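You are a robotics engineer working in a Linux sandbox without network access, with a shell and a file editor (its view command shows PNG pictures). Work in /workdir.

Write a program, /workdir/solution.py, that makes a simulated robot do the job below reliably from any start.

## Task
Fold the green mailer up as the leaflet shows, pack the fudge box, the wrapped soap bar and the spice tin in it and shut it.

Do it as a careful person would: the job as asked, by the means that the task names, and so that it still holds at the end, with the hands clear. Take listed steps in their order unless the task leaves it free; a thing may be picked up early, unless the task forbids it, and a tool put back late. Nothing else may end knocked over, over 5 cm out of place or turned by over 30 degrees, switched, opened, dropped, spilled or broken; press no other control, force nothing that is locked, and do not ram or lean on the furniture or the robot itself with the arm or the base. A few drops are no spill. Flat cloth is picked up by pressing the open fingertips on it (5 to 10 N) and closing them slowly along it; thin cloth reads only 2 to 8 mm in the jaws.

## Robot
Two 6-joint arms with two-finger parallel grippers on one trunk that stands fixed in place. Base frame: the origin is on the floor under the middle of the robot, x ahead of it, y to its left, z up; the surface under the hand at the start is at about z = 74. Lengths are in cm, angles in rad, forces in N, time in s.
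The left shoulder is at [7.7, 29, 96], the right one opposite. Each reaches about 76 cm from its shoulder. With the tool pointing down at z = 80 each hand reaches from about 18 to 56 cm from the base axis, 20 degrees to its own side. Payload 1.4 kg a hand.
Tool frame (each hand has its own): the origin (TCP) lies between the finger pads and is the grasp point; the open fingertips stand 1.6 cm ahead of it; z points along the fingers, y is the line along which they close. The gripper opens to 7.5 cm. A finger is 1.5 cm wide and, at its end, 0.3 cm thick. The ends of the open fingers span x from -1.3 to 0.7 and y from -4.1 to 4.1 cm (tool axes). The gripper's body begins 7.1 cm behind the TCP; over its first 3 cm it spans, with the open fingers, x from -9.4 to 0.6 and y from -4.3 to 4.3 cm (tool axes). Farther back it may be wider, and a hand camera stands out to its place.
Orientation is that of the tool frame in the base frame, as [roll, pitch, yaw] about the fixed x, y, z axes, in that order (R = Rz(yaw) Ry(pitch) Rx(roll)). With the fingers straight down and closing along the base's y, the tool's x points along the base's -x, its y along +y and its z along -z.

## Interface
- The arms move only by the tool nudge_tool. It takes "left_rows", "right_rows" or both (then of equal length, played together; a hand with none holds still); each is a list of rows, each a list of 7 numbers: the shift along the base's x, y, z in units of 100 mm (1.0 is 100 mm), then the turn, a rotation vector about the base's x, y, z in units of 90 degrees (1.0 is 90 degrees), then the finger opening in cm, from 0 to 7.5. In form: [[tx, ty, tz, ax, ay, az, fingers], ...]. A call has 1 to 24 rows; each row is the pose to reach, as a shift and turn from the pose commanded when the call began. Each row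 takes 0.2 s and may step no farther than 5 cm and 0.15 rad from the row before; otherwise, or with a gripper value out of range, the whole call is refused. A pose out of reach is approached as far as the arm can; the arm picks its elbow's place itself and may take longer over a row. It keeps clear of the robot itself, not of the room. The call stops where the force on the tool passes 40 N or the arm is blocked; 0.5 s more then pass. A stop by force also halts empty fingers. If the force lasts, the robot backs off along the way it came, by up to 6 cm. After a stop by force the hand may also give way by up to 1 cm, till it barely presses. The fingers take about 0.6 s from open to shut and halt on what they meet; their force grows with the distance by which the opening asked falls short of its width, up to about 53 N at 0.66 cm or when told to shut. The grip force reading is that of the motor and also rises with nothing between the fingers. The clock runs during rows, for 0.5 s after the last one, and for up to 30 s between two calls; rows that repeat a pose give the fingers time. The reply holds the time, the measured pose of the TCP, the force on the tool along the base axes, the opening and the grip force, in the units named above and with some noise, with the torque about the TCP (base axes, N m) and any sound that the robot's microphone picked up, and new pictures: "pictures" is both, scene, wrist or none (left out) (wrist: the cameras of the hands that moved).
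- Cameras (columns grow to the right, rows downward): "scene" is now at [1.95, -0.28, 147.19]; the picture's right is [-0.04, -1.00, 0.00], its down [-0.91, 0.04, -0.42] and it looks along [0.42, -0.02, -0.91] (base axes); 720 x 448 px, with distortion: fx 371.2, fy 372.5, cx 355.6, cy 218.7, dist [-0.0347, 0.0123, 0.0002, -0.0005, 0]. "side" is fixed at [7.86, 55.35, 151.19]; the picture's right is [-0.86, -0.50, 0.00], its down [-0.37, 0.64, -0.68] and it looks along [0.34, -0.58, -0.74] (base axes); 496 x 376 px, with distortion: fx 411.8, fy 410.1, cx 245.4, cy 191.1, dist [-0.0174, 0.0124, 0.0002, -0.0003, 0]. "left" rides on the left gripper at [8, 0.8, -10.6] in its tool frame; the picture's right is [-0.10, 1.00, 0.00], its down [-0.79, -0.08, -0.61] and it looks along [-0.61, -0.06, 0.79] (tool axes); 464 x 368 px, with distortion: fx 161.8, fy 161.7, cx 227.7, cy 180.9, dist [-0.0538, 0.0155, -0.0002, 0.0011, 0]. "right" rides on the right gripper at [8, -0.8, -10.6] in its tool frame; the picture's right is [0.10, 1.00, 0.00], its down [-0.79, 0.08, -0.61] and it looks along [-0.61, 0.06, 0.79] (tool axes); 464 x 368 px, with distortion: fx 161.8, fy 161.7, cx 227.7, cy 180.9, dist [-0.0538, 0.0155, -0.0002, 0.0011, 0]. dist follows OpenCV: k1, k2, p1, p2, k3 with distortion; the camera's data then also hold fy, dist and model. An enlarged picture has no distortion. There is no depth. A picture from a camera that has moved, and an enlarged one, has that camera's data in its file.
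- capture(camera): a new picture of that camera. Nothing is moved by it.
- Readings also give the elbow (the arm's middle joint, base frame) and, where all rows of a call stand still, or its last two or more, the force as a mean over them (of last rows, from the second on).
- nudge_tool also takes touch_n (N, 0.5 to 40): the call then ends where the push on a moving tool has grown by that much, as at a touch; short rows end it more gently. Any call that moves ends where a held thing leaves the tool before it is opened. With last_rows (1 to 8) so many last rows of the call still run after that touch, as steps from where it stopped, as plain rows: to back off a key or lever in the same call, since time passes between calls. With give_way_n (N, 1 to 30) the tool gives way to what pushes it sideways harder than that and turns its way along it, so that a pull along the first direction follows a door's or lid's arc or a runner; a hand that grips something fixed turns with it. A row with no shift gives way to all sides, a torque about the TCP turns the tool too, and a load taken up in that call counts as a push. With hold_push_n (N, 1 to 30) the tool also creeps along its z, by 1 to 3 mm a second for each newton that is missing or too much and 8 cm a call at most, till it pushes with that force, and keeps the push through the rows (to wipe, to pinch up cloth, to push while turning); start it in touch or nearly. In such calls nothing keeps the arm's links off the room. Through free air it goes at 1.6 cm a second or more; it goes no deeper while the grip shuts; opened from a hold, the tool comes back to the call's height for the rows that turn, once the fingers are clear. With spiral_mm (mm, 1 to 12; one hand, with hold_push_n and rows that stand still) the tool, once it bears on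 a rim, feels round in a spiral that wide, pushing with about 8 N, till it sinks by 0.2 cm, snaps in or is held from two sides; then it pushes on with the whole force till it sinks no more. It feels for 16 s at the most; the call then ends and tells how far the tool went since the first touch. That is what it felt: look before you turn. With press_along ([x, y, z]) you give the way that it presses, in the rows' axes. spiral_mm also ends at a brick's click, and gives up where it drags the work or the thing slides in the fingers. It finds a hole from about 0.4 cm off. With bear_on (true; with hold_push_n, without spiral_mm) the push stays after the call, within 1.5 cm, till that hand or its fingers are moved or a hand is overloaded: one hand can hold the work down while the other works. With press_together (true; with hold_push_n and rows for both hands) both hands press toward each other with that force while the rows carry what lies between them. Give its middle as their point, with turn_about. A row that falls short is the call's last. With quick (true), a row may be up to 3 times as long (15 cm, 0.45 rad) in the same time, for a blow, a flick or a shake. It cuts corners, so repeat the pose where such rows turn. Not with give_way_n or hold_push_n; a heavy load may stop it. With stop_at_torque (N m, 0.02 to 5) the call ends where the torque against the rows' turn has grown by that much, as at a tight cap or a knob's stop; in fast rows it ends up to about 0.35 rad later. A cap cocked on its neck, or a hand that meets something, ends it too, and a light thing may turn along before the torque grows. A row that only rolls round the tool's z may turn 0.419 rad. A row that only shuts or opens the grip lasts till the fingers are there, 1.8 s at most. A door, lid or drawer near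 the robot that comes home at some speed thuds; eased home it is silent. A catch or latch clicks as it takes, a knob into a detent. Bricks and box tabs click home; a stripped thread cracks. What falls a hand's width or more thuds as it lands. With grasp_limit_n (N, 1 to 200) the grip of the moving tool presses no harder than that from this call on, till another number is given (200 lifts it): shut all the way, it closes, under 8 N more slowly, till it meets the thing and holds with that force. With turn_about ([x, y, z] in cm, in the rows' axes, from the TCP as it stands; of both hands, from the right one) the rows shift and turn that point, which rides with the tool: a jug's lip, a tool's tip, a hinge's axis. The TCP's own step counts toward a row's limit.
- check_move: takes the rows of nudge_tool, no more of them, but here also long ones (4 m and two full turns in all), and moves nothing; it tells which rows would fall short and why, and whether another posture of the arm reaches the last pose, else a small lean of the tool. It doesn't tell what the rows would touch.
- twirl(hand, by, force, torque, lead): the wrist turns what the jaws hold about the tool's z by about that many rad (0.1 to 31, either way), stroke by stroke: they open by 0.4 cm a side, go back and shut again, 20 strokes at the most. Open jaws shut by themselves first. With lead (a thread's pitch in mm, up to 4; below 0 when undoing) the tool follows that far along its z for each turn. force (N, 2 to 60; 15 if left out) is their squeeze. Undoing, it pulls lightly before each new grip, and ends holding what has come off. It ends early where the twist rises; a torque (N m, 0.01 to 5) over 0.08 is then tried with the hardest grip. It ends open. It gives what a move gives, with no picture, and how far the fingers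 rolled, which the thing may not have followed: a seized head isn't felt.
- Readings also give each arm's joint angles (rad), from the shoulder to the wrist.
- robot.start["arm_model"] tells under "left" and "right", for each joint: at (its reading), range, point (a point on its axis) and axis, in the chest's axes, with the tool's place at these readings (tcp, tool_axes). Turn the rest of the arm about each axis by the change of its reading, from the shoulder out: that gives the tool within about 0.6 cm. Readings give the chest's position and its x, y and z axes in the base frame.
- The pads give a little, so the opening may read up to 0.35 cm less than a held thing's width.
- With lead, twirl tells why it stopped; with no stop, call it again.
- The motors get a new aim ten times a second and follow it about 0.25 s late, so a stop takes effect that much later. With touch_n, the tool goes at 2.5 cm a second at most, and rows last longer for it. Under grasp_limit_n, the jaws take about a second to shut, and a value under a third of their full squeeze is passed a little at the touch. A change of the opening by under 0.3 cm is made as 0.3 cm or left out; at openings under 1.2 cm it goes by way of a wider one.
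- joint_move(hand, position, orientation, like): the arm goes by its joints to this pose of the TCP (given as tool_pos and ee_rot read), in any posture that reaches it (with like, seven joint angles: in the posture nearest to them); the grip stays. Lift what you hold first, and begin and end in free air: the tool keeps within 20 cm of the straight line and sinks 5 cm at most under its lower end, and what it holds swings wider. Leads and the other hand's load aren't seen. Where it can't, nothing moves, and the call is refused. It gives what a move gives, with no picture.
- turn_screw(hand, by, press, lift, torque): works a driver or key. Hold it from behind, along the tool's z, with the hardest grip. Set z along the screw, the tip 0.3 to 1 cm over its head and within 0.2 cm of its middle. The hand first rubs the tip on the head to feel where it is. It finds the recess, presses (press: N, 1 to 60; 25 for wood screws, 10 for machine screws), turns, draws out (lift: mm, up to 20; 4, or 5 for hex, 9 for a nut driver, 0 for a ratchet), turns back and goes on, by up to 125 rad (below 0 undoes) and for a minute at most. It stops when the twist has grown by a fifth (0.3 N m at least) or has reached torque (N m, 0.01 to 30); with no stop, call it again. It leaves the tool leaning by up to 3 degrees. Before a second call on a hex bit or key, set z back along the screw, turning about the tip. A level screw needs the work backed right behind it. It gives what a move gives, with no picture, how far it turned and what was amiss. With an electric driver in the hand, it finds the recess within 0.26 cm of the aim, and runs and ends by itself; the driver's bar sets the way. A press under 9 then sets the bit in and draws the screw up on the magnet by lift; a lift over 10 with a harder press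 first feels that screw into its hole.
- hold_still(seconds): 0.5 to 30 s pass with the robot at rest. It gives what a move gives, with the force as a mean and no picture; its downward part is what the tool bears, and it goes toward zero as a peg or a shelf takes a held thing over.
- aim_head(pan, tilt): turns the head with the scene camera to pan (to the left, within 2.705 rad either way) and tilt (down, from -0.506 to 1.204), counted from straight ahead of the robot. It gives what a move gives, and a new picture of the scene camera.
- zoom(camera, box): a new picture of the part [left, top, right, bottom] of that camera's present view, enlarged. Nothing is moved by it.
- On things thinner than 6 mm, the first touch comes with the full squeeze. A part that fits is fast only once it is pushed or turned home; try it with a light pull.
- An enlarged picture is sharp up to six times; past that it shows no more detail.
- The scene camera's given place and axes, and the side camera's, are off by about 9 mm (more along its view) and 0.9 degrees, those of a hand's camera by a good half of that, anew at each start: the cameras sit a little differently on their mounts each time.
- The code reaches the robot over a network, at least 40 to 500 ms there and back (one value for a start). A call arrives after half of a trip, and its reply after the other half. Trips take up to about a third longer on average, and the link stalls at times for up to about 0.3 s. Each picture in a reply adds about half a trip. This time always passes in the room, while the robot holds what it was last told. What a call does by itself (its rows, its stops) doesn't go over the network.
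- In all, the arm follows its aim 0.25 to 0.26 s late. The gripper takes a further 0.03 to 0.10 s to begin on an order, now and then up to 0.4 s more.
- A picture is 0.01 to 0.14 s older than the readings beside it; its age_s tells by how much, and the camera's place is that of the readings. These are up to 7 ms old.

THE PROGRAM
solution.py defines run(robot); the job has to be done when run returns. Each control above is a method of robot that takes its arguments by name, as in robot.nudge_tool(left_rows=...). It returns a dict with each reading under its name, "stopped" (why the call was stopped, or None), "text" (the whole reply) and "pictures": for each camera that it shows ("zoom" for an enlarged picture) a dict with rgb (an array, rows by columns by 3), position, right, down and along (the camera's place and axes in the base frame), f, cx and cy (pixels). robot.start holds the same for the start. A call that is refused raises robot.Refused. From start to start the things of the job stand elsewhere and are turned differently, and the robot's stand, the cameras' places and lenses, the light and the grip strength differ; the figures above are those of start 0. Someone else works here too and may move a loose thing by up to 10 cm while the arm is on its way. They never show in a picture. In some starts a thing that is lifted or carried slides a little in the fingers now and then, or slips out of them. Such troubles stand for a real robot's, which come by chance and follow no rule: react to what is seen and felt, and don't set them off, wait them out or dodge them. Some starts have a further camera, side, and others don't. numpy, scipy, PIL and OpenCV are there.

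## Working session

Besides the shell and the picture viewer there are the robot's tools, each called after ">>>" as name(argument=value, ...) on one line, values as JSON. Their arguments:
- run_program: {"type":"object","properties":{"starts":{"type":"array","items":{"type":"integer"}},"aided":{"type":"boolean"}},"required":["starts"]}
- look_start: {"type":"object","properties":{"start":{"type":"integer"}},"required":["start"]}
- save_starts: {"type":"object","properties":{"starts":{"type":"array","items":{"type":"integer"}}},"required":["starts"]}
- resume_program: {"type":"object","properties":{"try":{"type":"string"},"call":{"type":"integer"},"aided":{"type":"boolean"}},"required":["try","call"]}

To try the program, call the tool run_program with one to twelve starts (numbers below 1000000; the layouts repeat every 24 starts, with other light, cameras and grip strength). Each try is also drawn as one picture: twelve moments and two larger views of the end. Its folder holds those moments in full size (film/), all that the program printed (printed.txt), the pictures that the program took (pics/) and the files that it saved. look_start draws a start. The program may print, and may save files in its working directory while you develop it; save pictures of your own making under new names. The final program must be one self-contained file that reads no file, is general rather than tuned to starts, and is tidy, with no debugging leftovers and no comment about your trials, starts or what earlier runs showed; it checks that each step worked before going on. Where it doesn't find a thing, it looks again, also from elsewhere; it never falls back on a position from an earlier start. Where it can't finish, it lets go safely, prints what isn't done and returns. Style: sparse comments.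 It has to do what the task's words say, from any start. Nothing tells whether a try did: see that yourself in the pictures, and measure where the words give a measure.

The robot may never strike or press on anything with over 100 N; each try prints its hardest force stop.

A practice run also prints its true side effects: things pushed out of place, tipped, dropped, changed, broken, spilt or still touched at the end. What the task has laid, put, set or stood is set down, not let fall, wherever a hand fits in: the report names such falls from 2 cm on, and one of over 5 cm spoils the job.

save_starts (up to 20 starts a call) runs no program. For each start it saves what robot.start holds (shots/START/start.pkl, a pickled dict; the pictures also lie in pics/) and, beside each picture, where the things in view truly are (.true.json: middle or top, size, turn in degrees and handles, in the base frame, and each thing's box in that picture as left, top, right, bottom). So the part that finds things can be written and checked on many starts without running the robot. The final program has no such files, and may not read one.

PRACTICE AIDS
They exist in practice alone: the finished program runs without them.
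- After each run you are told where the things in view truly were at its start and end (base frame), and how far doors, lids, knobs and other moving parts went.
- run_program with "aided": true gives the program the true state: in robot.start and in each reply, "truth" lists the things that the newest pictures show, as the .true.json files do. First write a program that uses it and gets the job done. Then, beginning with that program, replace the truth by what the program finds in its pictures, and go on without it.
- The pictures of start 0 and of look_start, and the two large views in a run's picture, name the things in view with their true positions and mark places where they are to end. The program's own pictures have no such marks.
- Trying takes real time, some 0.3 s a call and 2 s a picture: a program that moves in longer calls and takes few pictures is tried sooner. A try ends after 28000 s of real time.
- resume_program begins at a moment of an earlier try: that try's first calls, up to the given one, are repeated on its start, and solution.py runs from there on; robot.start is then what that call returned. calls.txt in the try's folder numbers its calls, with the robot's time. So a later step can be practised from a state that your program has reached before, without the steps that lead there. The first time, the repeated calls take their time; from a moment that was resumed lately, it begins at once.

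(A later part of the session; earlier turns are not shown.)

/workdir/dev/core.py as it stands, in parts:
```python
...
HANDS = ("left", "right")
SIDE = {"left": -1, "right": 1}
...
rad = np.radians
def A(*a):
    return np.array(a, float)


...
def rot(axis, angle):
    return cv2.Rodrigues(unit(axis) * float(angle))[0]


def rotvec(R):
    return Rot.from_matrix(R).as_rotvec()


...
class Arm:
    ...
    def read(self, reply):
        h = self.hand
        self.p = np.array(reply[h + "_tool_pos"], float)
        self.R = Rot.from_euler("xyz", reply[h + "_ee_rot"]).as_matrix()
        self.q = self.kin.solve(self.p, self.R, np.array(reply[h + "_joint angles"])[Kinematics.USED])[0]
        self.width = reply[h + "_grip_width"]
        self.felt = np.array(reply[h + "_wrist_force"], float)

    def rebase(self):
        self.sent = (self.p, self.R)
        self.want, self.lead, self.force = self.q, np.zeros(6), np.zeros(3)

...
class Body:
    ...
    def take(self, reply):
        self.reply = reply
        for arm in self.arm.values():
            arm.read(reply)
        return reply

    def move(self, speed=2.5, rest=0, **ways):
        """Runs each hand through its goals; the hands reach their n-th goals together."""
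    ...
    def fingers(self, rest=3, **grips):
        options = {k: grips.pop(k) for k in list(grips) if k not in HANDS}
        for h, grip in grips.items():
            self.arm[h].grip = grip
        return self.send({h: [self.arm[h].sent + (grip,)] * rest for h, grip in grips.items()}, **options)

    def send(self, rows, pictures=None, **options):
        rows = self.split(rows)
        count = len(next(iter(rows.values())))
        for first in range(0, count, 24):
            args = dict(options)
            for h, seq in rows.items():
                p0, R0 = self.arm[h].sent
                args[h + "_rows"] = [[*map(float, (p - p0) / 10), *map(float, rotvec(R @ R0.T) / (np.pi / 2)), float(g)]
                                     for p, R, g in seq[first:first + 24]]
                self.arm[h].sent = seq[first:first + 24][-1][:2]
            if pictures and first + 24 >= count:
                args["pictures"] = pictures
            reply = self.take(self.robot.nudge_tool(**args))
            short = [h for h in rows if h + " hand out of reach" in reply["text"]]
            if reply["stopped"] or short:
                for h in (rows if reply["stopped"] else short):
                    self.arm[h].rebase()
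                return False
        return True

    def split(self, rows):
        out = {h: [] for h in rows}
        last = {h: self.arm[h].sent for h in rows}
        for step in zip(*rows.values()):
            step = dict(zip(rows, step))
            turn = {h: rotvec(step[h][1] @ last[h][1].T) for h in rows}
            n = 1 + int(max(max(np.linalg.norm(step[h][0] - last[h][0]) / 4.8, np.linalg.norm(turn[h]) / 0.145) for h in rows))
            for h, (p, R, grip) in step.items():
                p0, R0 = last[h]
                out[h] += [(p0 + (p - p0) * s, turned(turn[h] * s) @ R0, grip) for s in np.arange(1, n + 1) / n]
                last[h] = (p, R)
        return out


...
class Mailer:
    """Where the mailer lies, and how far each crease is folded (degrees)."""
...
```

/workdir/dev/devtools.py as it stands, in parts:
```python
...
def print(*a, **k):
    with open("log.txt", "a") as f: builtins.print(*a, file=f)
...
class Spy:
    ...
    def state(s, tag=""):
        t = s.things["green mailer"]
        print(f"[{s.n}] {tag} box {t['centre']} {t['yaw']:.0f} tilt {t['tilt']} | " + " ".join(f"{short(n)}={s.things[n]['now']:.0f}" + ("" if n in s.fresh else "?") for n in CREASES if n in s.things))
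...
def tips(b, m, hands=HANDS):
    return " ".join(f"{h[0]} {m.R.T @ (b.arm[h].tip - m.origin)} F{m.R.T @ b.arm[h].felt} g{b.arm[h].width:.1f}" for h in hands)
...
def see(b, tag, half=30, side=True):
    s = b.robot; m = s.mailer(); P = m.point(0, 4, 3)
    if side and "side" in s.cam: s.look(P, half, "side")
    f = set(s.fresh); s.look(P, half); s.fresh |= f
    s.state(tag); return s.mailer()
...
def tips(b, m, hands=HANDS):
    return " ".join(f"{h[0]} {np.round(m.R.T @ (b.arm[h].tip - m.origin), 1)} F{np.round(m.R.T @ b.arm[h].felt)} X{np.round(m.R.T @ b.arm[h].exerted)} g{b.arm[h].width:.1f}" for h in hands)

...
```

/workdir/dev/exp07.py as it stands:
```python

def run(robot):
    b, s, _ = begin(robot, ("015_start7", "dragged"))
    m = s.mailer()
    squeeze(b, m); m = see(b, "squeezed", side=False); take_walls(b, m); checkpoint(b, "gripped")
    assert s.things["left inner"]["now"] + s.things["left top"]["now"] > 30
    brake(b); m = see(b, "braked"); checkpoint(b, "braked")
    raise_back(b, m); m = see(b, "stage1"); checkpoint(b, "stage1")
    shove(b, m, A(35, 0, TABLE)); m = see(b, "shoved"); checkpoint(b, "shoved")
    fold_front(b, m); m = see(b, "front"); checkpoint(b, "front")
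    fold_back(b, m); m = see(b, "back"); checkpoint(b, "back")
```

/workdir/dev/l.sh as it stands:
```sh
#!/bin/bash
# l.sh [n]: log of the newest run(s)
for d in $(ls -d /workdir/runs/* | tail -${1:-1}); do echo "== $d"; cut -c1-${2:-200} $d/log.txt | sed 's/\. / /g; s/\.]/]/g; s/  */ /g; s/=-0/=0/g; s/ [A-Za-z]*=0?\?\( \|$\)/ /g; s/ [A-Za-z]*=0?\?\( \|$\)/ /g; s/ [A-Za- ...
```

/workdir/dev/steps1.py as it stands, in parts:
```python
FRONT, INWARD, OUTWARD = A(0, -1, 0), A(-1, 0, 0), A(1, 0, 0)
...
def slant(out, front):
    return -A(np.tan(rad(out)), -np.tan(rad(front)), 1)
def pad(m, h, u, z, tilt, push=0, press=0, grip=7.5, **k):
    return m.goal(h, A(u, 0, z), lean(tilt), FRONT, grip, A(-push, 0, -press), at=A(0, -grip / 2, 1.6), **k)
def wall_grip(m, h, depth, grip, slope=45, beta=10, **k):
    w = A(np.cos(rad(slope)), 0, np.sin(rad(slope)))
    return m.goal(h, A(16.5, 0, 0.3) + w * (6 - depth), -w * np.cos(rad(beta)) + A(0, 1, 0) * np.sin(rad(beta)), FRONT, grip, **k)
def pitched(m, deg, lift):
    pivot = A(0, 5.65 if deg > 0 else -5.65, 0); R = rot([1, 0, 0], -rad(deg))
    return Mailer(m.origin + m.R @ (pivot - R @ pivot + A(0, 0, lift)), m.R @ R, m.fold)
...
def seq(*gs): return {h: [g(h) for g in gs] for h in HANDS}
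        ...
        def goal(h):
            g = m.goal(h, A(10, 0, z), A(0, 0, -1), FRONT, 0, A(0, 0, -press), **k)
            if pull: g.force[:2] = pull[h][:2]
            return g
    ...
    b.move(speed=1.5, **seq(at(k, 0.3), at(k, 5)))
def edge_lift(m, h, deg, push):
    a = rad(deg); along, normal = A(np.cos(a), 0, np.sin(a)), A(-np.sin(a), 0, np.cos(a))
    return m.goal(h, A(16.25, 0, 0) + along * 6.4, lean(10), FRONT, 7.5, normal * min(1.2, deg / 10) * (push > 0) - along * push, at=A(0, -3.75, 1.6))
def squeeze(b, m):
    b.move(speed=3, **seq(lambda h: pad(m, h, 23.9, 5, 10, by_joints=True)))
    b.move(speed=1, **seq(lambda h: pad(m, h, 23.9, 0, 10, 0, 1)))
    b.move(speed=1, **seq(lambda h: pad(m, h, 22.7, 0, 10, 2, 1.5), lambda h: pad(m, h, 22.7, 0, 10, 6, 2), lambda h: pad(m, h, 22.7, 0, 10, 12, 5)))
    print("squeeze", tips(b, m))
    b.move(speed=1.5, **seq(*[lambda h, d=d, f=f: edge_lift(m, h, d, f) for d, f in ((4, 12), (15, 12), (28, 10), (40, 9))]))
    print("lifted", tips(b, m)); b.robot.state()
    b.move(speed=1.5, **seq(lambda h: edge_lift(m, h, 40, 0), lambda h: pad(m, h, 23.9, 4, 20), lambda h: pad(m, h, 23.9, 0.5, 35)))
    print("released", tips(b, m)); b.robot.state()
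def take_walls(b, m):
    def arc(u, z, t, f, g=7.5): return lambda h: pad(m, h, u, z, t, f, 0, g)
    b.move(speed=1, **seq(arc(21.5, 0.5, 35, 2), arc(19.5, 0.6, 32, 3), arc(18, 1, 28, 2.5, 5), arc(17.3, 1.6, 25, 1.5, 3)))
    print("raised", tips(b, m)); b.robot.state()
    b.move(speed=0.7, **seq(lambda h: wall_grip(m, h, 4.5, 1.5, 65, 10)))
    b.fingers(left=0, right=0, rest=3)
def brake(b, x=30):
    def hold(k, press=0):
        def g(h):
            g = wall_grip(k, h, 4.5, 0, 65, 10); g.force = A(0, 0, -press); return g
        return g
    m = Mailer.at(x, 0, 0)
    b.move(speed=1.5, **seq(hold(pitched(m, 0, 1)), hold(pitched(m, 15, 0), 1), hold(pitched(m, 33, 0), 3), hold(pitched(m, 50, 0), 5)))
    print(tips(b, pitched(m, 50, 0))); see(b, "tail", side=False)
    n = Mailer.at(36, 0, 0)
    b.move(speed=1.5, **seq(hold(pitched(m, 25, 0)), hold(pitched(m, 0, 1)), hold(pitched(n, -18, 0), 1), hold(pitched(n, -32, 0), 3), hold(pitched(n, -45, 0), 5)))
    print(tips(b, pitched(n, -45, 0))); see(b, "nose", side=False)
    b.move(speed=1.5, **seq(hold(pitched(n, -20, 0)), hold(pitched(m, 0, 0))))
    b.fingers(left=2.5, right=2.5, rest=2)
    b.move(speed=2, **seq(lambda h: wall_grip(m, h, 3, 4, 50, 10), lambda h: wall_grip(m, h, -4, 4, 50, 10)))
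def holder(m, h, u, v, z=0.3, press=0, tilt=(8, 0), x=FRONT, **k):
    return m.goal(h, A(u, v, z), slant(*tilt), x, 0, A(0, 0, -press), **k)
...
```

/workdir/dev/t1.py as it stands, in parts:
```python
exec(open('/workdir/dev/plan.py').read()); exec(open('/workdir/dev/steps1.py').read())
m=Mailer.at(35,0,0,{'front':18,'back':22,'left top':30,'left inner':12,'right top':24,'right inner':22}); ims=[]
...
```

```bash
cd /workdir && dev/l.sh 3
```

```text
== /workdir/runs/024_start31
[2] start box [36.7, -3.3, 74.1] -53 tilt 0 | LFE=0? 
t10 b0 y0 p12 d4: z0 -0.16 dz 0.17 up 0.88 in 0.3 ang 5 | z0 -0.05 dz 0.02 up 0.68 in -0.2 ang 3
t5 b0 y0 p12 d4: z0 -0.12 dz 0.07 up 0.72 in 0.2 ang 4 | z0 -0.09 dz -0.04 up 0.70 in -0.1 ang 3
t15 b0 y0 p12 d4: z0 -0.19 dz 0.07 up 0.70 in -0.1 ang 6 | z0 -0.00 dz 0.11 up 0.86 in 0.3 ang 8
t22 b0 y0 p12 d4: z0 -0.23 dz 0.11 up 0.68 in -0.2 ang 6 | z0 0.11 dz 0.12 up 0.92 in 0.3 ang 7
t12 b10 y10 p12 d4: z0 -0.04 dz 0.24 up 0.78 in 0.5 ang 5 | z0 -0.03 dz 0.02 up 0.98 in -0.3 ang 10
t12 b10 y-10 p12 d4: z0 -0.06 dz 0.24 up 0.84 in 0.5 ang 5 | z0 -0.02 dz 0.01 up 0.78 in -0.3 ang 5
t12 b-10 y10 p12 d4: z0 0.01 dz 0.05 up 0.93 in 0.5 ang 10 | z0 0.15 dz 0.02 up 0.91 in -0.3 ang 9
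t12 b-10 y-10 p12 d4: z0 -0.08 dz 0.09 up 1.09 in 0.4 ang 11 | z0 0.17 dz 0.09 up 0.86 in -0.1 ang 7
t12 b0 y0 p8 d4: z0 -0.18 dz 0.15 up 0.73 in 0.4 ang 3 | z0 -0.04 dz 0.03 up 0.74 in -0.3 ang 5
t12 b0 y0 p18 d7: z0 -0.14 dz 1.78 up 5.63 in 11.0 ang 2 | z0 1.82 dz 0.58 up 2.01 in 7.5 ang nan
t30 b0 y0 p12 d4: z0 -0.09 dz 1.01 up 5.21 in 6.4 ang 3 | z0 2.15 dz 1.07 up 2.62 in 6.4 ang nan
== /workdir/runs/024_start55
[2] start box [36.7, -3.3, 74.1] -53 tilt 0 | LFE=0? 
t10 b0 y0 p12 d4: z0 -0.16 dz 0.08 up 0.62 in 0.1 ang 2 | z0 -0.04 dz 0.03 up 0.76 in 0.0 ang 3
t5 b0 y0 p12 d4: z0 -0.14 dz 0.05 up 0.71 in 0.2 ang 4 | z0 -0.09 dz 0.00 up 0.80 in -0.0 ang 5
t15 b0 y0 p12 d4: z0 -0.18 dz 0.08 up 0.82 in 0.1 ang 6 | z0 0.00 dz 0.11 up 0.77 in 0.1 ang 6
t22 b0 y0 p12 d4: z0 -0.22 dz 0.10 up 0.84 in -0.1 ang 6 | z0 0.11 dz 0.13 up 0.99 in 0.3 ang 9
t12 b10 y10 p12 d4: z0 -0.04 dz 0.23 up 0.87 in 0.5 ang 8 | z0 -0.04 dz 0.02 up 0.84 in -0.3 ang 9
t12 b10 y-10 p12 d4: z0 -0.05 dz 0.32 up 0.86 in 0.5 ang 5 | z0 -0.02 dz 0.00 up 0.80 in -0.2 ang 6
t12 b-10 y10 p12 d4: z0 -0.02 dz 0.06 up 1.04 in 0.4 ang 11 | z0 0.12 dz 0.05 up 0.81 in -0.2 ang 8
t12 b-10 y-10 p12 d4: z0 -0.07 dz 0.06 up 1.00 in 0.3 ang 10 | z0 0.18 dz 0.08 up 0.68 in -0.0 ang 6
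t12 b0 y0 p8 d4: z0 -0.17 dz 0.08 up 0.78 in 0.4 ang 5 | z0 -0.04 dz 0.04 up 0.85 in -0.3 ang 6
t12 b0 y0 p18 d7: z0 -0.14 dz 1.59 up 5.42 in 11.0 ang 5 | z0 1.81 dz 0.52 up 2.10 in 7.7 ang nan
t30 b0 y0 p12 d4: z0 -0.09 dz 1.15 up 5.11 in 6.3 ang 2 | z0 2.14 dz 1.17 up 2.37 in 6.4 ang nan
== /workdir/runs/024_start7
[2] start box [36.7, -3.3, 74.1] -53 tilt 0 | LBE=0 
t10 b0 y0 p12 d4: z0 -0.15 dz 0.09 up 0.73 in 0.3 ang 3 | z0 -0.04 dz 0.01 up 0.72 in -0.2 ang 3
t5 b0 y0 p12 d4: z0 -0.12 dz 0.05 up 0.75 in 0.2 ang 4 | z0 -0.11 dz 0.02 up 0.73 in -0.1 ang 4
t15 b0 y0 p12 d4: z0 -0.18 dz 0.11 up 0.79 in 0.2 ang 6 | z0 0.03 dz 0.05 up 0.82 in 0.0 ang 6
t22 b0 y0 p12 d4: z0 -0.21 dz 0.08 up 0.61 in -0.4 ang 4 | z0 0.12 dz 0.21 up 0.77 in 0.5 ang 6
t12 b10 y10 p12 d4: z0 -0.05 dz 0.19 up 0.72 in 0.4 ang 4 | z0 -0.04 dz 0.00 up 1.14 in -0.1 ang 12
t12 b10 y-10 p12 d4: z0 -0.06 dz 0.26 up 0.72 in 0.5 ang 5 | z0 -0.02 dz -0.00 up 0.80 in -0.3 ang 6
t12 b-10 y10 p12 d4: z0 -0.03 dz 0.05 up 1.04 in 0.5 ang 11 | z0 0.13 dz 0.05 up 0.91 in -0.3 ang 9
t12 b-10 y-10 p12 d4: z0 -0.09 dz 0.08 up 0.84 in 0.3 ang 9 | z0 0.18 dz 0.07 up 0.80 in -0.1 ang 6
t12 b0 y0 p8 d4: z0 -0.17 dz 0.09 up 0.87 in 0.3 ang 5 | z0 -0.02 dz 0.02 up 0.96 in -0.2 ang 7
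t12 b0 y0 p18 d7: z0 -0.15 dz 0.14 up 0.71 in 0.5 ang 5 | z0 -0.01 dz 0.00 up 1.09 in -0.2 ang 12
t30 b0 y0 p12 d4: z0 -0.30 dz 0.13 up 0.60 in -0.2 ang 3 | z0 0.73 dz -0.13 up 1.16 in 0.8 ang 18
```

```bash
cd /workdir
python3 - <<'E'
s=open('dev/steps1.py').read()
a=s.index('def edge_lift'); b=s.index('def take_walls')
s=s[:a]+'''def squeeze(b, m):
    Y = rot([0, 0, 1], rad(9))
    def at(h, u, z, force=(0, 0, 0), **k):
        return m.goal(h, A(u, 0, z), Y @ slant(15, -9), Y @ FRONT, 7.5, force, at=A(0, -3.75, 1.6), **k)
    def tip(h): return A(SIDE[h], 1, 1) * (m.R.T @ (b.arm[h].p + b.arm[h].R @ A(0, -3.75 * SIDE[h], 1.6) - m.origin))
    b.move(speed=3, **seq(lambda h: at(h, 24.1, 4, by_joints=True)))
    b.move(speed=1, rest=1, **seq(lambda h: at(h, 24.1, 0), lambda h: at(h, 24.1, 0, (0, 0, -6))))
    z0 = {h: tip(h)[2] for h in HANDS}; assert max(z0.values()) < 1
    b.move(speed=1, **seq(*[lambda h, u=u, f=f, d=d: at(h, u, z0[h], (-f, 0, -d)) for u, f, d in ((24.1, 0, 1), (22.5, 2, 1.5), (22.5, 6, 2), (22.5, 11, 4))]))
    u0 = {h: tip(h)[0] for h in HANDS}
    print("squeeze", z0, u0)
    def arc(h, deg, push):
        a = rad(deg); along, normal = A(np.cos(a), 0, np.sin(a)), A(-np.sin(a), 0, np.cos(a))
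        return at(h, u0[h] - 6.4 * (1 - along[0]), z0[h] + 6.4 * along[2], normal * min(1.2, deg / 10) * (push > 0) - along * push)
    b.move(speed=1.5, **seq(*[lambda h, d=d, f=f: arc(h, d, f) for d, f in ((8, 11), (18, 11), (29, 10), (40, 9))]))
    print("lifted", tips(b, m)); b.robot.state()
    b.move(speed=1.5, **seq(lambda h: arc(h, 40, 0), lambda h: pad(m, h, 23.9, 4, 20), lambda h: pad(m, h, 23.9, 0.5, 35)))
    print("released", tips(b, m)); b.robot.state()
'''+s[b:]
open('dev/steps1.py','w').write(s)
E
cat dev/core.py dev/devtools.py dev/steps1.py dev/exp07.py > solution.py
```

```text
(no output)
```

>>> resume_program(try="015_start7", call=15, aided=true)

```text
start 7: the program crashed; ended at 46 s after 9 calls; force stops 0; side effects: gift box right inner is still touched; gift box left inner is still touched; picture: runs/025_start7/film.png
truly, at the start (base frame, cm): green mailer middle [36.7, -3.3, 74.1], turned -53.0 degrees; fudge box middle [35.0, -34.4, 75.0], turned -104.0 degrees; green mailer inside top [37.0, -3.1, 74.3], turned -53.0 degrees; wrapped soap bar middle [49.4, -33.0, 75.0], turned -94.0 degrees; spice tin middle [44.8, 30.7, 75.0], turned -104.0 degrees; green mailer right front ear middle [37.0, -18.1, 74.1], turned to -0.0 degrees (shut 90.0, open 0.0); green mailer front wall middle [29.7, -8.5, 74.1], turned to 0.0 degrees (shut 90.0, open 0.0); green mailer right outer wall middle [44.4, -13.7, 74.1], turned to -0.0 degrees (shut 90.0, open 0.0); green mailer right wall top middle [46.4, -16.4, 74.1], turned to 0.0 degrees (shut 90.0, open 0.0); green mailer left outer wall middle [28.9, 7.0, 74.1], turned to -0.0 degrees (shut 90.0, open 0.0); green mailer left wall top middle [26.9, 9.7, 74.1],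 turned to 0.0 degrees (shut 90.0, open 0.0); green mailer right inner wall middle [48.4, -19.1, 74.1], turned to 0.0 degrees (shut 90.0, open 0.0); green mailer left front ear middle [22.6, 1.2, 74.1], turned to -0.0 degrees (shut 90.0, open 0.0); green mailer left inner wall middle [24.9, 12.4, 74.1], turned to 0.0 degrees (shut 90.0, open 0.0); green mailer left back ear middle [36.3, 11.4, 74.1], turned to 0.0 degrees (shut 90.0, open 0.0); green mailer back wall middle [43.6, 1.9, 74.1], turned to -0.0 degrees (shut 90.0, open 0.0)
truly, at the end (base frame, cm): green mailer middle [31.3, -1.3, 74.2], turned -81.0 degrees; fudge box middle [35.0, -34.4, 75.0], turned -104.0 degrees; green mailer inside top [31.7, -1.2, 74.3], turned -81.0 degrees; wrapped soap bar middle [49.4, -33.0, 75.0], turned -94.0 degrees; spice tin middle [44.8, 30.7, 75.0], turned -104.0 degrees; green mailer right inner wall middle [34.3, -20.4, 75.3], turned to 21.7 degrees (shut 90.0, open 0.0); green mailer left inner wall middle [28.3, 18.1, 74.3], turned to 4.2 degrees (shut 90.0, open 0.0); green mailer right wall top middle [33.8, -17.4, 74.1], turned to 0.7 degrees (shut 90.0, open 0.0); green mailer left wall top middle [28.8, 14.8, 74.1], turned to -0.9 degrees (shut 90.0, open 0.0); green mailer right outer wall middle [33.3, -14.0, 74.1], turned to -0.1 degrees (shut 90.0, open 0.0); green mailer left outer wall middle [29.3, 11.5, 74.2], turned to -0.2 degrees (shut 90.0, open 0.0); green mailer right front ear middle [24.7, -14.4, 74.2], turned to 0.1 degrees (shut 90.0, open 0.0); green mailer left front ear middle [21.0, 9.3, 74.2], turned to 0.1 degrees (shut 90.0, open 0.0); green mailer right back ear middle [41.6, -11.8, 74.2], turned to 0.1 degrees (shut 90.0, open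 0.0); green mailer left back ear middle [37.9, 11.9, 74.2], turned to 0.1 degrees (shut 90.0, open 0.0); green mailer right lid wing middle [50.1, -9.4, 74.2], turned to 0.1 degrees (shut 90.0, open 0.0)
truly, parts that move: green mailer right front ear turns from 90 (shut) to 0 (open) degrees: -0 at the start, -0 to 0.1 on the way, 0.1 at the end; green mailer front wall turns from 90 (shut) to 0 (open) degrees: 0 at the start, 0 to 0.1 on the way, 0.1 at the end; green mailer right outer wall turns from 90 (shut) to 0 (open) degrees: -0 at the start, -0.1 to -0 on the way, -0.1 at the end; green mailer right wall top turns from 90 (shut) to 0 (open) degrees: 0 at the start, -0.5 to 15 on the way, 0.7 at the end; green mailer left outer wall turns from 90 (shut) to 0 (open) degrees: -0 at the start, -0.2 to -0 on the way, -0.2 at the end; green mailer left wall top turns from 90 (shut) to 0 (open) degrees: 0 at the start, -1.6 to 15 on the way, -0.9 at the end; green mailer right inner wall turns from 90 (shut) to 0 (open) degrees: 0 at the start, 0 to 22.7 on the way, 21.7 at the end; green mailer left front ear turns from 90 (shut) to 0 (open) degrees: -0 at the start, -0 to 0.1 on the way, 0.1 at the end
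Traceback (most recent call last):
  File "solution.py", line 559, in run
    assert s.things["left inner"]["now"] + s.things["left top"]["now"] > 30
           ^^^^^^^^^^^^^^^^^^^^^^^^^^^^^^^^^^^^^^^^^^^^^^^^^^^^^^^^^^^^^^^^
AssertionError
```

```bash
cd /workdir && dev/l.sh
```

```text
== /workdir/runs/025_start7
squeeze {'left': np.float64(-0.051156284189843845), 'right': np.float64(0.1744228941675061)} {'left': np.float64(22.140195167825517), 'right': np.float64(22.221484757261855)}
lifted l [-17.4 -0.7 4.8] F[-9 -1 3] X[ 8 0 -3] g7.5 r [17.6 -0.6 5 ] F[ 8 -0 4] X[-8 0 -4] g7.5
[19] box [32.0, -1.0, 74.1] -86 tilt 0 | LT=15 LI=22 RT=15 RI=23 
released l [-20.9 -0.2 2.5] F[-0 0 1] X[-0 0 1] g7.5 r [21 0.2 2.6] F[-1 -1 1] X[-0 -0 0] g7.5
[20] box [31.9, -1.1, 74.2] -85 tilt 0 | LT=1 LI=6 RI=7 
[21] squeezed box [31.9, -1.1, 74.2] -85 tilt 0 | LT=1 LI=6 RI=7 
raised l [-20.3 -1 0.6] F[-13 -0 -1] X[10 -0 5] g3.1 r [20.5 0.5 1.1] F[13 1 0] X[-12 -1 1] g3.1
[22] box [31.8, -1.4, 74.2] -83 tilt 0 | LT=-1 LI=4 RT=1 RI=10 
CHECKPOINT gripped call 24
    assert s.things["left inner"]["now"] + s.things["left top"]["now"] > 30
           ^^^^^^^^^^^^^^^^^^^^^^^^^^^^^^^^^^^^^^^^^^^^^^^^^^^^^^^^^^^^^^^^
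AssertionError
```

```bash
cd /workdir && sed -i 's/((8, 11), (18, 11), (29, 10), (40, 9))/((8, 11), (18, 11), (30, 10), (42, 9), (52, 8), (62, 7))/; s/lambda h: arc(h, 40, 0), lambda h: pad(m, h, 23.9, 4, 20), lambda h: pad(m, h, 23.9, 0.5, 35)/lambda h: arc(h, 62, 0), lambda h: pad(m, h, 21.5, 7, 15), lambda h: pad(m, h, 23.9, 4.5, 20), lambda h: pad(m, h, 23.9, 0.5, 35)/' dev/steps1.py && cat dev/core.py dev/devtools.py dev/steps1.py dev/exp07.py > solution.py
```

```text
(no output)
```

>>> resume_program(try="015_start7", call=15, aided=true)

```text
start 7: the program crashed; ended at 43 s after 10 calls; force stops 0; side effects: gift box right side is still touched; gift box right inner is still touched; gift box left inner is still touched; picture: runs/026_start7/film.png
truly, at the start (base frame, cm): green mailer middle [36.7, -3.3, 74.1], turned -53.0 degrees; fudge box middle [35.0, -34.4, 75.0], turned -104.0 degrees; green mailer inside top [37.0, -3.1, 74.3], turned -53.0 degrees; wrapped soap bar middle [49.4, -33.0, 75.0], turned -94.0 degrees; spice tin middle [44.8, 30.7, 75.0], turned -104.0 degrees; green mailer right front ear middle [37.0, -18.1, 74.1], turned to -0.0 degrees (shut 90.0, open 0.0); green mailer front wall middle [29.7, -8.5, 74.1], turned to 0.0 degrees (shut 90.0, open 0.0); green mailer right outer wall middle [44.4, -13.7, 74.1], turned to -0.0 degrees (shut 90.0, open 0.0); green mailer right wall top middle [46.4, -16.4, 74.1], turned to 0.0 degrees (shut 90.0, open 0.0); green mailer left outer wall middle [28.9, 7.0, 74.1], turned to -0.0 degrees (shut 90.0, open 0.0); green mailer left wall top middle [26.9, 9.7, 74.1], turned to 0.0 degrees (shut 90.0, open 0.0); green mailer right inner wall middle [48.4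, -19.1, 74.1], turned to 0.0 degrees (shut 90.0, open 0.0); green mailer left front ear middle [22.6, 1.2, 74.1], turned to -0.0 degrees (shut 90.0, open 0.0); green mailer left inner wall middle [24.9, 12.4, 74.1], turned to 0.0 degrees (shut 90.0, open 0.0); green mailer left back ear middle [36.3, 11.4, 74.1], turned to 0.0 degrees (shut 90.0, open 0.0); green mailer back wall middle [43.6, 1.9, 74.1], turned to -0.0 degrees (shut 90.0, open 0.0)
truly, at the end (base frame, cm): green mailer middle [32.8, -3.0, 74.3], turned -85.0 degrees; fudge box middle [35.0, -34.4, 75.0], turned -104.0 degrees; green mailer inside top [33.2, -3.0, 74.5], turned -85.0 degrees; wrapped soap bar middle [49.4, -33.0, 75.0], turned -94.0 degrees; spice tin middle [44.8, 30.7, 75.0], turned -104.0 degrees; green mailer right wall top middle [34.3, -18.8, 76.8], turned to 19.8 degrees (shut 90.0, open 0.0); green mailer left inner wall middle [31.0, 15.8, 76.3], turned to 31.0 degrees (shut 90.0, open 0.0); green mailer right inner wall middle [34.5, -20.5, 79.7], turned to 21.6 degrees (shut 90.0, open 0.0); green mailer right outer wall middle [34.0, -15.7, 75.6], turned to 18.9 degrees (shut 90.0, open 0.0); green mailer left wall top middle [31.2, 13.2, 74.4], turned to 6.2 degrees (shut 90.0, open 0.0); green mailer left outer wall middle [31.6, 9.8, 74.3], turned to 3.0 degrees (shut 90.0, open 0.0); green mailer right front ear middle [25.4, -15.8, 74.6], turned to 0.2 degrees (shut 90.0, open 0.0); green mailer right back ear middle [42.5, -14.2, 74.6], turned to 0.2 degrees (shut 90.0, open 0.0); green mailer left front ear middle [23.1, 8.1, 74.2], turned to 1.2 degrees (shut 90.0, open 0.0); green mailer left back ear middle [40.2, 9.7, 74.2], turned to 1.1 degrees (shut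 90.0, open 0.0); green mailer front wall middle [24.1, -3.9, 74.4], turned to 1.3 degrees (shut 90.0, open 0.0)
truly, parts that move: green mailer right front ear turns from 90 (shut) to 0 (open) degrees: -0 at the start, -0 to 0.2 on the way, 0.2 at the end; green mailer front wall turns from 90 (shut) to 0 (open) degrees: 0 at the start, 0 to 1.3 on the way, 1.3 at the end; green mailer right outer wall turns from 90 (shut) to 0 (open) degrees: -0 at the start, -0 to 20.2 on the way, 18.9 at the end; green mailer right wall top turns from 90 (shut) to 0 (open) degrees: 0 at the start, -0.3 to 19.8 on the way, 19.8 at the end; green mailer left outer wall turns from 90 (shut) to 0 (open) degrees: -0 at the start, -0 to 3 on the way, 3 at the end; green mailer left wall top turns from 90 (shut) to 0 (open) degrees: 0 at the start, -0.2 to 13.6 on the way, 6.2 at the end; green mailer right inner wall turns from 90 (shut) to 0 (open) degrees: 0 at the start, 0 to 48.6 on the way, 21.6 at the end; green mailer left front ear turns from 90 (shut) to 0 (open) degrees: -0 at the start, -0 to 1.2 on the way, 1.2 at the end
Traceback (most recent call last):
  File "solution.py", line 558, in run
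    squeeze(b, m); m = see(b, "squeezed", side=False); take_walls(b, m); checkpoint(b, "gripped")
                                                       ~~~~~~~~~~^^^^^^
  File "solution.py", line 473, in take_walls
    b.move(speed=0.7, **seq(lambda h: wall_grip(m, h, 4.5, 1.5, 65, 10)))
    ~~~~~~^^^^^^^^^^^^^^^^^^^^^^^^^^^^^^^^^^^^^^^^^^^^^^^^^^^^^^^^^^^^^^^
  File "solution.py", line 195, in move
    return self.send({h: r + r[-1:] * rest for h, r in rows.items()}, **options)
           ~~~~~~~~~^^^^^^^^^^^^^^^^^^^^^^^^^^^^^^^^^^^^^^^^^^^^^^^^^^^^^^^^^^^^
  File "solution.py", line 415, in _strict
    see(b, "ABORT"); raise RuntimeError("stopped")
                     ^^^^^^^^^^^^^^^^^^^^^^^^^^^^^
RuntimeError: stopped
```

```bash
cd /workdir && dev/l.sh
```

```text
== /workdir/runs/026_start7
squeeze {'left': np.float64(-0.041156284189838736), 'right': np.float64(0.1744228941675061)} {'left': np.float64(22.19791942849656), 'right': np.float64(22.15470380719589)}
lifted l [-15.7 -0.8 6.3] F[-5 -1 4] X[ 5 0 -4] g7.5 r [15.8 -0.7 6.5] F[ 4 -0 4] X[-5 0 -5] g7.5
[19] box [32.0, -1.0, 74.1] -85 tilt 0 | LT=14 LI=47 RT=13 RI=49 
released l [-20.9 -0.1 2.5] F[-0 0 1] X[-0 0 1] g7.5 r [20.9 0.2 2.6] F[-1 -1 1] X[-0 -0 0] g7.5
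[20] box [32.0, -1.1, 74.1] -85 tilt 0 | LI=20 RI=21 
[21] squeezed box [32.0, -1.1, 74.1] -85 tilt 0 | LI=20 RI=21 
raised l [-16.2 0.1 2.2] F[-3 0 -1] X[ 3 -0 -1] g3.1 r [16.5 -0.3 2 ] F[ 2 0 -2] X[-3 0 0] g3.0
[22] box [32.8, -3.4, 74.2] -85 tilt 0 | LT=6 LI=34 LFE=1 LBE=1 RO=20 RT=8 RI=35 
 >>[23] stopped in row 3 (right hand): the held thing left the tool; the commanded pose is now the measured one
[25] ABORT box [32.8, -3.0, 74.3] -85 tilt 1 | front=1 LO=3 LT=6 LI=31 LFE=1 LBE=1 RO=19 RT=20 RI=22 
    see(b, "ABORT"); raise RuntimeError("stopped")
                     ^^^^^^^^^^^^^^^^^^^^^^^^^^^^^
RuntimeError: stopped
```

```bash
cd /workdir && python3 - <<'E'
s=open('dev/core.py').read()
a=s.index('    def send(self'); b=s.index('    def split(self')
s=s[:a]+'''    def send(self, rows, carrying=False, **options):
        """Plays the rows; False if they were cut short. Card that brushes both fingers does not count as a load."""
        while any(rows.values()):
            rows = self.split(rows)
            args = dict(options)
            for h, seq in rows.items():
                p0, R0 = self.arm[h].sent
                args[h + "_rows"] = [[*map(float, (p - p0) / 10), *map(float, rotvec(R @ R0.T) / (np.pi / 2)), float(g)]
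                                     for p, R, g in seq[:24]]
                self.arm[h].sent = seq[:24][-1][:2]
            reply = self.take(self.robot.nudge_tool(**args))
            played = 24
            lost = re.search(r"stopped in row (\\d+).*left the tool", reply["text"])
            short = [h for h in rows if h + " hand out of reach" in reply["text"]]
            if lost and not carrying:
                played = int(lost.group(1)) - 1
                for h in rows:
                    self.arm[h].sent = (self.arm[h].p, self.arm[h].R)
            elif reply["stopped"] or short:
                for h in (rows if reply["stopped"] else short):
                    self.arm[h].rebase()
                return False
            rows = {h: seq[played:] for h, seq in rows.items()}
        return True

'''+s[b:]
open('dev/core.py','w').write(s)
s=open('dev/steps1.py').read()
s=s.replace('''def at(h, u, z, force=(0, 0, 0), **k):
        return m.goal(h, A(u, 0, z), Y @ slant(15, -9)''','''def at(h, u, z, force=(0, 0, 0), tilt=15, **k):
        return m.goal(h, A(u, 0, z), Y @ slant(tilt, -9)''')
s=s.replace('- along * push)\n    b.move','- along * push, min(15, 85 - deg))\n    b.move')
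s=s.replace('(52, 8), (62, 7))','(55, 8), (70, 7), (85, 6))')
s=s.replace('lambda h: arc(h, 62, 0), lambda h: pad(m, h, 21.5, 7, 15), lambda h: pad(m, h, 23.9, 4.5, 20), lambda h: pad(m, h, 23.9, 0.5, 35)','lambda h: arc(h, 85, 0), lambda h: pad(m, h, 17.5, 8, 5), lambda h: pad(m, h, 23, 7, 20)')
a=s.index('def take_walls'); b=s.index('def brake')
s=s[:a]+'''def take_walls(b, m):
    b.move(speed=2, **seq(lambda h: wall_grip(m, h, -1, 7.5, 50, 10), lambda h: wall_grip(m, h, 4.2, 7.5, 58, 10)))
    b.move(speed=0.7, **seq(lambda h: wall_grip(m, h, 4.2, 7.5, 58, 10), lambda h: wall_grip(m, h, 4.2, 4, 58, 10), lambda h: wall_grip(m, h, 4.2, 0, 58, 10)), rest=2)
    print("gripped", tips(b, m)); b.robot.state()
'''+s[b:]
s=s.replace('wall_grip(k, h, 4.5, 0, 65, 10)','wall_grip(k, h, 4.2, 0, 65, 10)')
open('dev/steps1.py','w').write(s)
E
cat dev/core.py dev/devtools.py dev/steps1.py dev/exp07.py > solution.py
```

```text
(no output)
```

>>> resume_program(try="015_start7", call=15, aided=true)

```text
start 7: the program crashed; ended at 52 s after 13 calls; force stops 0; side effects: gift box right inner is still touched; gift box left inner is still touched; picture: runs/027_start7/film.png
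truly, at the start (base frame, cm): green mailer middle [36.7, -3.3, 74.1], turned -53.0 degrees; fudge box middle [35.0, -34.4, 75.0], turned -104.0 degrees; green mailer inside top [37.0, -3.1, 74.3], turned -53.0 degrees; wrapped soap bar middle [49.4, -33.0, 75.0], turned -94.0 degrees; spice tin middle [44.8, 30.7, 75.0], turned -104.0 degrees; green mailer right front ear middle [37.0, -18.1, 74.1], turned to -0.0 degrees (shut 90.0, open 0.0); green mailer front wall middle [29.7, -8.5, 74.1], turned to 0.0 degrees (shut 90.0, open 0.0); green mailer right outer wall middle [44.4, -13.7, 74.1], turned to -0.0 degrees (shut 90.0, open 0.0); green mailer right wall top middle [46.4, -16.4, 74.1], turned to 0.0 degrees (shut 90.0, open 0.0); green mailer left outer wall middle [28.9, 7.0, 74.1], turned to -0.0 degrees (shut 90.0, open 0.0); green mailer left wall top middle [26.9, 9.7, 74.1], turned to 0.0 degrees (shut 90.0, open 0.0); green mailer right inner wall middle [48.4, -19.1, 74.1], turned to 0.0 degrees (shut 90.0, open 0.0); green mailer left front ear middle [22.6, 1.2, 74.1], turned to -0.0 degrees (shut 90.0, open 0.0); green mailer left inner wall middle [24.9, 12.4, 74.1], turned to 0.0 degrees (shut 90.0, open 0.0); green mailer left back ear middle [36.3, 11.4, 74.1], turned to 0.0 degrees (shut 90.0, open 0.0); green mailer back wall middle [43.6, 1.9, 74.1], turned to -0.0 degrees (shut 90.0, open 0.0)
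truly, at the end (base frame, cm): green mailer middle [32.7, -0.3, 78.1], turned -90.0 degrees; fudge box middle [35.0, -34.4, 75.0], turned -104.0 degrees; green mailer inside top [33.0, -0.3, 78.4], turned -90.0 degrees; wrapped soap bar middle [49.4, -33.0, 75.0], turned -94.0 degrees; spice tin middle [44.8, 30.7, 75.0], turned -104.0 degrees; green mailer right inner wall middle [32.0, -18.0, 79.4], turned to 71.8 degrees (shut 90.0, open 0.0); green mailer left inner wall middle [32.0, 17.6, 79.3], turned to 68.4 degrees (shut 90.0, open 0.0); green mailer right wall top middle [33.3, -16.5, 77.0], turned to 4.9 degrees (shut 90.0, open 0.0); green mailer left wall top middle [33.3, 15.9, 77.0], turned to 6.1 degrees (shut 90.0, open 0.0); green mailer right outer wall middle [33.0, -13.1, 77.6], turned to -11.0 degrees (shut 90.0, open 0.0); green mailer left outer wall middle [33.0, 12.6, 77.5], turned to -11.5 degrees (shut 90.0, open 0.0); green mailer right front ear middle [24.9, -12.3, 74.6], turned to 0.1 degrees (shut 90.0, open 0.0); green mailer left front ear middle [24.9, 11.7, 74.7], turned to 0.6 degrees (shut 90.0, open 0.0); green mailer right back ear middle [39.7, -12.3, 82.8], turned to 0.2 degrees (shut 90.0, open 0.0); green mailer left back ear middle [39.7, 11.7, 82.8], turned to 0.1 degrees (shut 90.0, open 0.0); green mailer right lid wing middle [45.9, -11.2, 89.0], turned to 0.1 degrees (shut 90.0, open 0.0)
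truly, parts that move: green mailer right front ear turns from 90 (shut) to 0 (open) degrees: -0 at the start, -0 to 0.1 on the way, 0.1 at the end; green mailer front wall turns from 90 (shut) to 0 (open) degrees: 0 at the start, 0 to 0.1 on the way, 0.1 at the end; green mailer right outer wall turns from 90 (shut) to 0 (open) degrees: -0 at the start, -11 to 1.3 on the way, -11 at the end; green mailer right wall top turns from 90 (shut) to 0 (open) degrees: 0 at the start, 0 to 9.1 on the way, 4.9 at the end; green mailer left outer wall turns from 90 (shut) to 0 (open) degrees: -0 at the start, -11.5 to 2 on the way, -11.5 at the end; green mailer left wall top turns from 90 (shut) to 0 (open) degrees: 0 at the start, 0 to 8.3 on the way, 6.1 at the end; green mailer right inner wall turns from 90 (shut) to 0 (open) degrees: 0 at the start, 0 to 87 on the way, 71.8 at the end; green mailer left front ear turns from 90 (shut) to 0 (open) degrees: -0 at the start, -0 to 0.6 on the way, 0.6 at the end
Traceback (most recent call last):
  File "solution.py", line 563, in run
    brake(b); m = see(b, "braked"); checkpoint(b, "braked")
    ~~~~~^^^
  File "solution.py", line 487, in brake
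    b.move(speed=1.5, **seq(hold(pitched(m, 25, 0)), hold(pitched(m, 0, 1)), hold(pitched(n, -18, 0), 1), hold(pitched(n, -32, 0), 3), hold(pitched(n, -45, 0), 5)))
    ~~~~~~^^^^^^^^^^^^^^^^^^^^^^^^^^^^^^^^^^^^^^^^^^^^^^^^^^^^^^^^^^^^^^^^^^^^^^^^^^^^^^^^^^^^^^^^^^^^^^^^^^^^^^^^^^^^^^^^^^^^^^^^^^^^^^^^^^^^^^^^^^^^^^^^^^^^^^^^^^
  File "solution.py", line 195, in move
    return self.send({h: r + r[-1:] * rest for h, r in rows.items()}, **options)
           ~~~~~~~~~^^^^^^^^^^^^^^^^^^^^^^^^^^^^^^^^^^^^^^^^^^^^^^^^^^^^^^^^^^^^
  File "solution.py", line 420, in _strict
    see(b, "ABORT"); raise RuntimeError("stopped")
                     ^^^^^^^^^^^^^^^^^^^^^^^^^^^^^
RuntimeError: stopped
```

```bash
cd /workdir && dev/l.sh
```

```text
== /workdir/runs/027_start7
squeeze {'left': np.float64(-0.041156284189838736), 'right': np.float64(0.18958211996110202)} {'left': np.float64(21.794359413824598), 'right': np.float64(22.55819835538011)}
lifted l [-12.5 -0.9 6.2] F[-3 -3 5] X[ 2 0 -5] g7.5 r [13 -0.8 6.2] F[ 1 -3 4] X[-2 0 -4] g7.5
[19] box [32.1, -1.5, 74.2] -85 tilt 0 | LT=8 LI=78 RT=9 RI=87 
released l [-19.5 -0.1 8.1] F[-0 2 -1] X[-0 0 1] g7.5 r [19.6 0.1 8.2] F[-1 1 0] X[-0 -0 0] g7.5
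[20] box [32.1, -1.6, 74.2] -85 tilt 0 | LT=1 LI=38 RT=1 RI=43 
[21] squeezed box [32.1, -1.6, 74.2] -85 tilt 0 | LT=1 LI=38 RT=1 RI=43 
gripped l [-17.3 0 1.7] F[-0 -1 1] X[-2 -1 3] g0.2 r [17.4 -0.1 1.6] F[-1 -1 1] X[ 1 -0 2] g0.2
[23] box [32.3, -1.8, 74.2] -85 tilt 0 | front=1 LO=2 LT=5 LI=49 RO=1 RT=5 RI=53 
CHECKPOINT gripped call 23
l [-17.3 0.5 2.6] F[-1 -7 2] X[ 1 3 -6] g0.2 r [17.4 0.4 2.8] F[ 0 -6 4] X[-1 3 -7] g0.2
[25] tail box [33.9, -0.3, 78.7] -90 tilt 48 | back=44 lid=4 LO=-5 LT=4 LI=63 RO=-5 RT=2 RI=68 
 IK miss left 2.6 [31.77 17.93 80.17] [ 0.3 0.3 3.01 -1.25 1.39 0.25]
 IK miss right 2.64 [ 31.77 -17.93 80.17] [ 0.3 0.29 3.01 -1.25 1.39 0.25]
 >>[26] left hand out of reach, approached as far as the arm can: row 21 (row 21: the arm would meet the robot's body; short by 1.6 cm and 0.035 rad)
 >>[26] right hand out of reach, approached as far as the arm can: row 21 (row 21: the arm would meet the robot's body; short by 1.3 cm and 0.035 rad)
[28] ABORT box [32.7, -0.3, 78.1] -90 tilt 29 | front=14 back=16 LO=-12 LT=6 LI=68 LFE=1 RO=-11 RT=5 RI=72 
    see(b, "ABORT"); raise RuntimeError("stopped")
                     ^^^^^^^^^^^^^^^^^^^^^^^^^^^^^
RuntimeError: stopped
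```

```bash
cd /workdir
python3 - <<'E'
s=open('dev/steps1.py').read()
a=s.index('def brake'); b=s.index('def holder')
s=s[:a]+'''def brake(b, x=30):
    def hold(k, press=0, slope=65):
        def g(h):
            g = wall_grip(k, h, 4.2, 0, slope, 10); g.force = A(0, 0, -press); return g
        return g
    m = Mailer.at(x, 0, 0)
    b.move(speed=1.5, **seq(hold(pitched(m, 0, 1)), hold(pitched(m, 15, 0), 1), hold(pitched(m, 33, 0), 3), hold(pitched(m, 50, 0), 5)))
    print(tips(b, pitched(m, 50, 0))); b.robot.state()
    n = Mailer.at(36.5, 0, 0)
    b.move(speed=1.5, **seq(hold(pitched(m, 25, 0)), hold(pitched(m, 0, 1), 0, 55), hold(pitched(n, -18, 0), 1, 47), hold(pitched(n, -32, 0), 3, 45), hold(pitched(n, -46, 0), 5, 45)))
    print(tips(b, pitched(n, -45, 0))); see(b, "nose", side=False)
    b.move(speed=1.5, **seq(hold(pitched(n, -20, 0), 0, 45), hold(pitched(m, 0, 0), 0, 42)))
    b.fingers(left=2.5, right=2.5, rest=2)
    b.move(speed=2, **seq(lambda h: wall_grip(m, h, 2, 3.5, 42, 10), lambda h: wall_grip(m, h, -4, 4, 45, 10)))
'''+s[b:]
open('dev/steps1.py','w').write(s)
s=open('dev/exp07.py').read()
s=s.replace('("015_start7", "dragged")','("027_start7", "gripped")').replace('    squeeze(b, m); m = see','    #squeeze(b, m); m = see')
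open('dev/exp07.py','w').write(s)
E
cat dev/core.py dev/devtools.py dev/steps1.py dev/exp07.py > solution.py
```

```text
(no output)
```

>>> resume_program(try="027_start7", call=23, aided=true)

```text
start 7: the program ran to its end; ended at 170 s after 63 calls; force stops 0; side effects: none; picture: runs/028_start7/film.png
truly, at the start (base frame, cm): green mailer middle [36.7, -3.3, 74.1], turned -53.0 degrees; fudge box middle [35.0, -34.4, 75.0], turned -104.0 degrees; green mailer inside top [37.0, -3.1, 74.3], turned -53.0 degrees; wrapped soap bar middle [49.4, -33.0, 75.0], turned -94.0 degrees; spice tin middle [44.8, 30.7, 75.0], turned -104.0 degrees; green mailer right front ear middle [37.0, -18.1, 74.1], turned to -0.0 degrees (shut 90.0, open 0.0); green mailer front wall middle [29.7, -8.5, 74.1], turned to 0.0 degrees (shut 90.0, open 0.0); green mailer right outer wall middle [44.4, -13.7, 74.1], turned to -0.0 degrees (shut 90.0, open 0.0); green mailer right wall top middle [46.4, -16.4, 74.1], turned to 0.0 degrees (shut 90.0, open 0.0); green mailer left outer wall middle [28.9, 7.0, 74.1], turned to -0.0 degrees (shut 90.0, open 0.0); green mailer left wall top middle [26.9, 9.7, 74.1], turned to 0.0 degrees (shut 90.0, open 0.0); green mailer right inner wall middle [48.4, -19.1, 74.1], turned to 0.0 degrees (shut 90.0, open 0.0); green mailer left front ear middle [22.6, 1.2, 74.1], turned to -0.0 degrees (shut 90.0, open 0.0); green mailer left inner wall middle [24.9, 12.4, 74.1], turned to 0.0 degrees (shut 90.0, open 0.0); green mailer left back ear middle [36.3, 11.4, 74.1], turned to 0.0 degrees (shut 90.0, open 0.0); green mailer back wall middle [43.6, 1.9, 74.1], turned to -0.0 degrees (shut 90.0, open 0.0)
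truly, at the end (base frame, cm): green mailer middle [35.2, 0.1, 74.2], turned -86.0 degrees; fudge box middle [35.0, -34.4, 75.0], turned -104.0 degrees; green mailer inside top [35.6, 0.2, 74.4], turned -86.0 degrees; wrapped soap bar middle [49.4, -33.0, 75.0], turned -94.0 degrees; spice tin middle [44.8, 30.7, 75.0], turned -104.0 degrees; green mailer right lid wing middle [43.8, -10.0, 85.8], turned to 21.6 degrees (shut 90.0, open 0.0); green mailer left lid wing middle [42.9, 11.7, 85.5], turned to 0.3 degrees (shut 90.0, open 0.0); green mailer right back ear middle [42.6, -11.3, 77.1], turned to -0.9 degrees (shut 90.0, open 0.0); green mailer left inner wall middle [33.8, 19.0, 76.0], turned to 36.9 degrees (shut 90.0, open 0.0); green mailer left wall top middle [34.0, 16.4, 74.2], turned to 1.9 degrees (shut 90.0, open 0.0); green mailer left back ear middle [40.8, 12.6, 77.0], turned to -0.9 degrees (shut 90.0, open 0.0); green mailer left outer wall middle [34.3, 13.0, 74.2], turned to -0.4 degrees (shut 90.0, open 0.0); green mailer right inner wall middle [36.7, -18.7, 76.1], turned to 40.6 degrees (shut 90.0, open 0.0); green mailer left front ear middle [25.8, 11.4, 74.5], turned to 1.1 degrees (shut 90.0, open 0.0); green mailer right wall top middle [36.5, -16.1, 74.1], turned to 1.2 degrees (shut 90.0, open 0.0); green mailer right outer wall middle [36.2, -12.7, 74.2], turned to -1.5 degrees (shut 90.0, open 0.0)
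truly, parts that move: green mailer right front ear turns from 90 (shut) to 0 (open) degrees: -0 at the start, -0 to 0.2 on the way, 0.2 at the end; green mailer front wall turns from 90 (shut) to 0 (open) degrees: 0 at the start, 0 to 6.7 on the way, 3.9 at the end; green mailer right outer wall turns from 90 (shut) to 0 (open) degrees: -0 at the start, -19.3 to 1.3 on the way, -1.5 at the end; green mailer right wall top turns from 90 (shut) to 0 (open) degrees: 0 at the start, 0 to 9.1 on the way, 1.2 at the end; green mailer left outer wall turns from 90 (shut) to 0 (open) degrees: -0 at the start, -18 to 2 on the way, -0.4 at the end; green mailer left wall top turns from 90 (shut) to 0 (open) degrees: 0 at the start, 0 to 8.3 on the way, 1.9 at the end; green mailer right inner wall turns from 90 (shut) to 0 (open) degrees: 0 at the start, 0 to 87 on the way, 40.6 at the end; green mailer left front ear turns from 90 (shut) to 0 (open) degrees: -0 at the start, -0 to 1.1 on the way, 1.1 at the end
```

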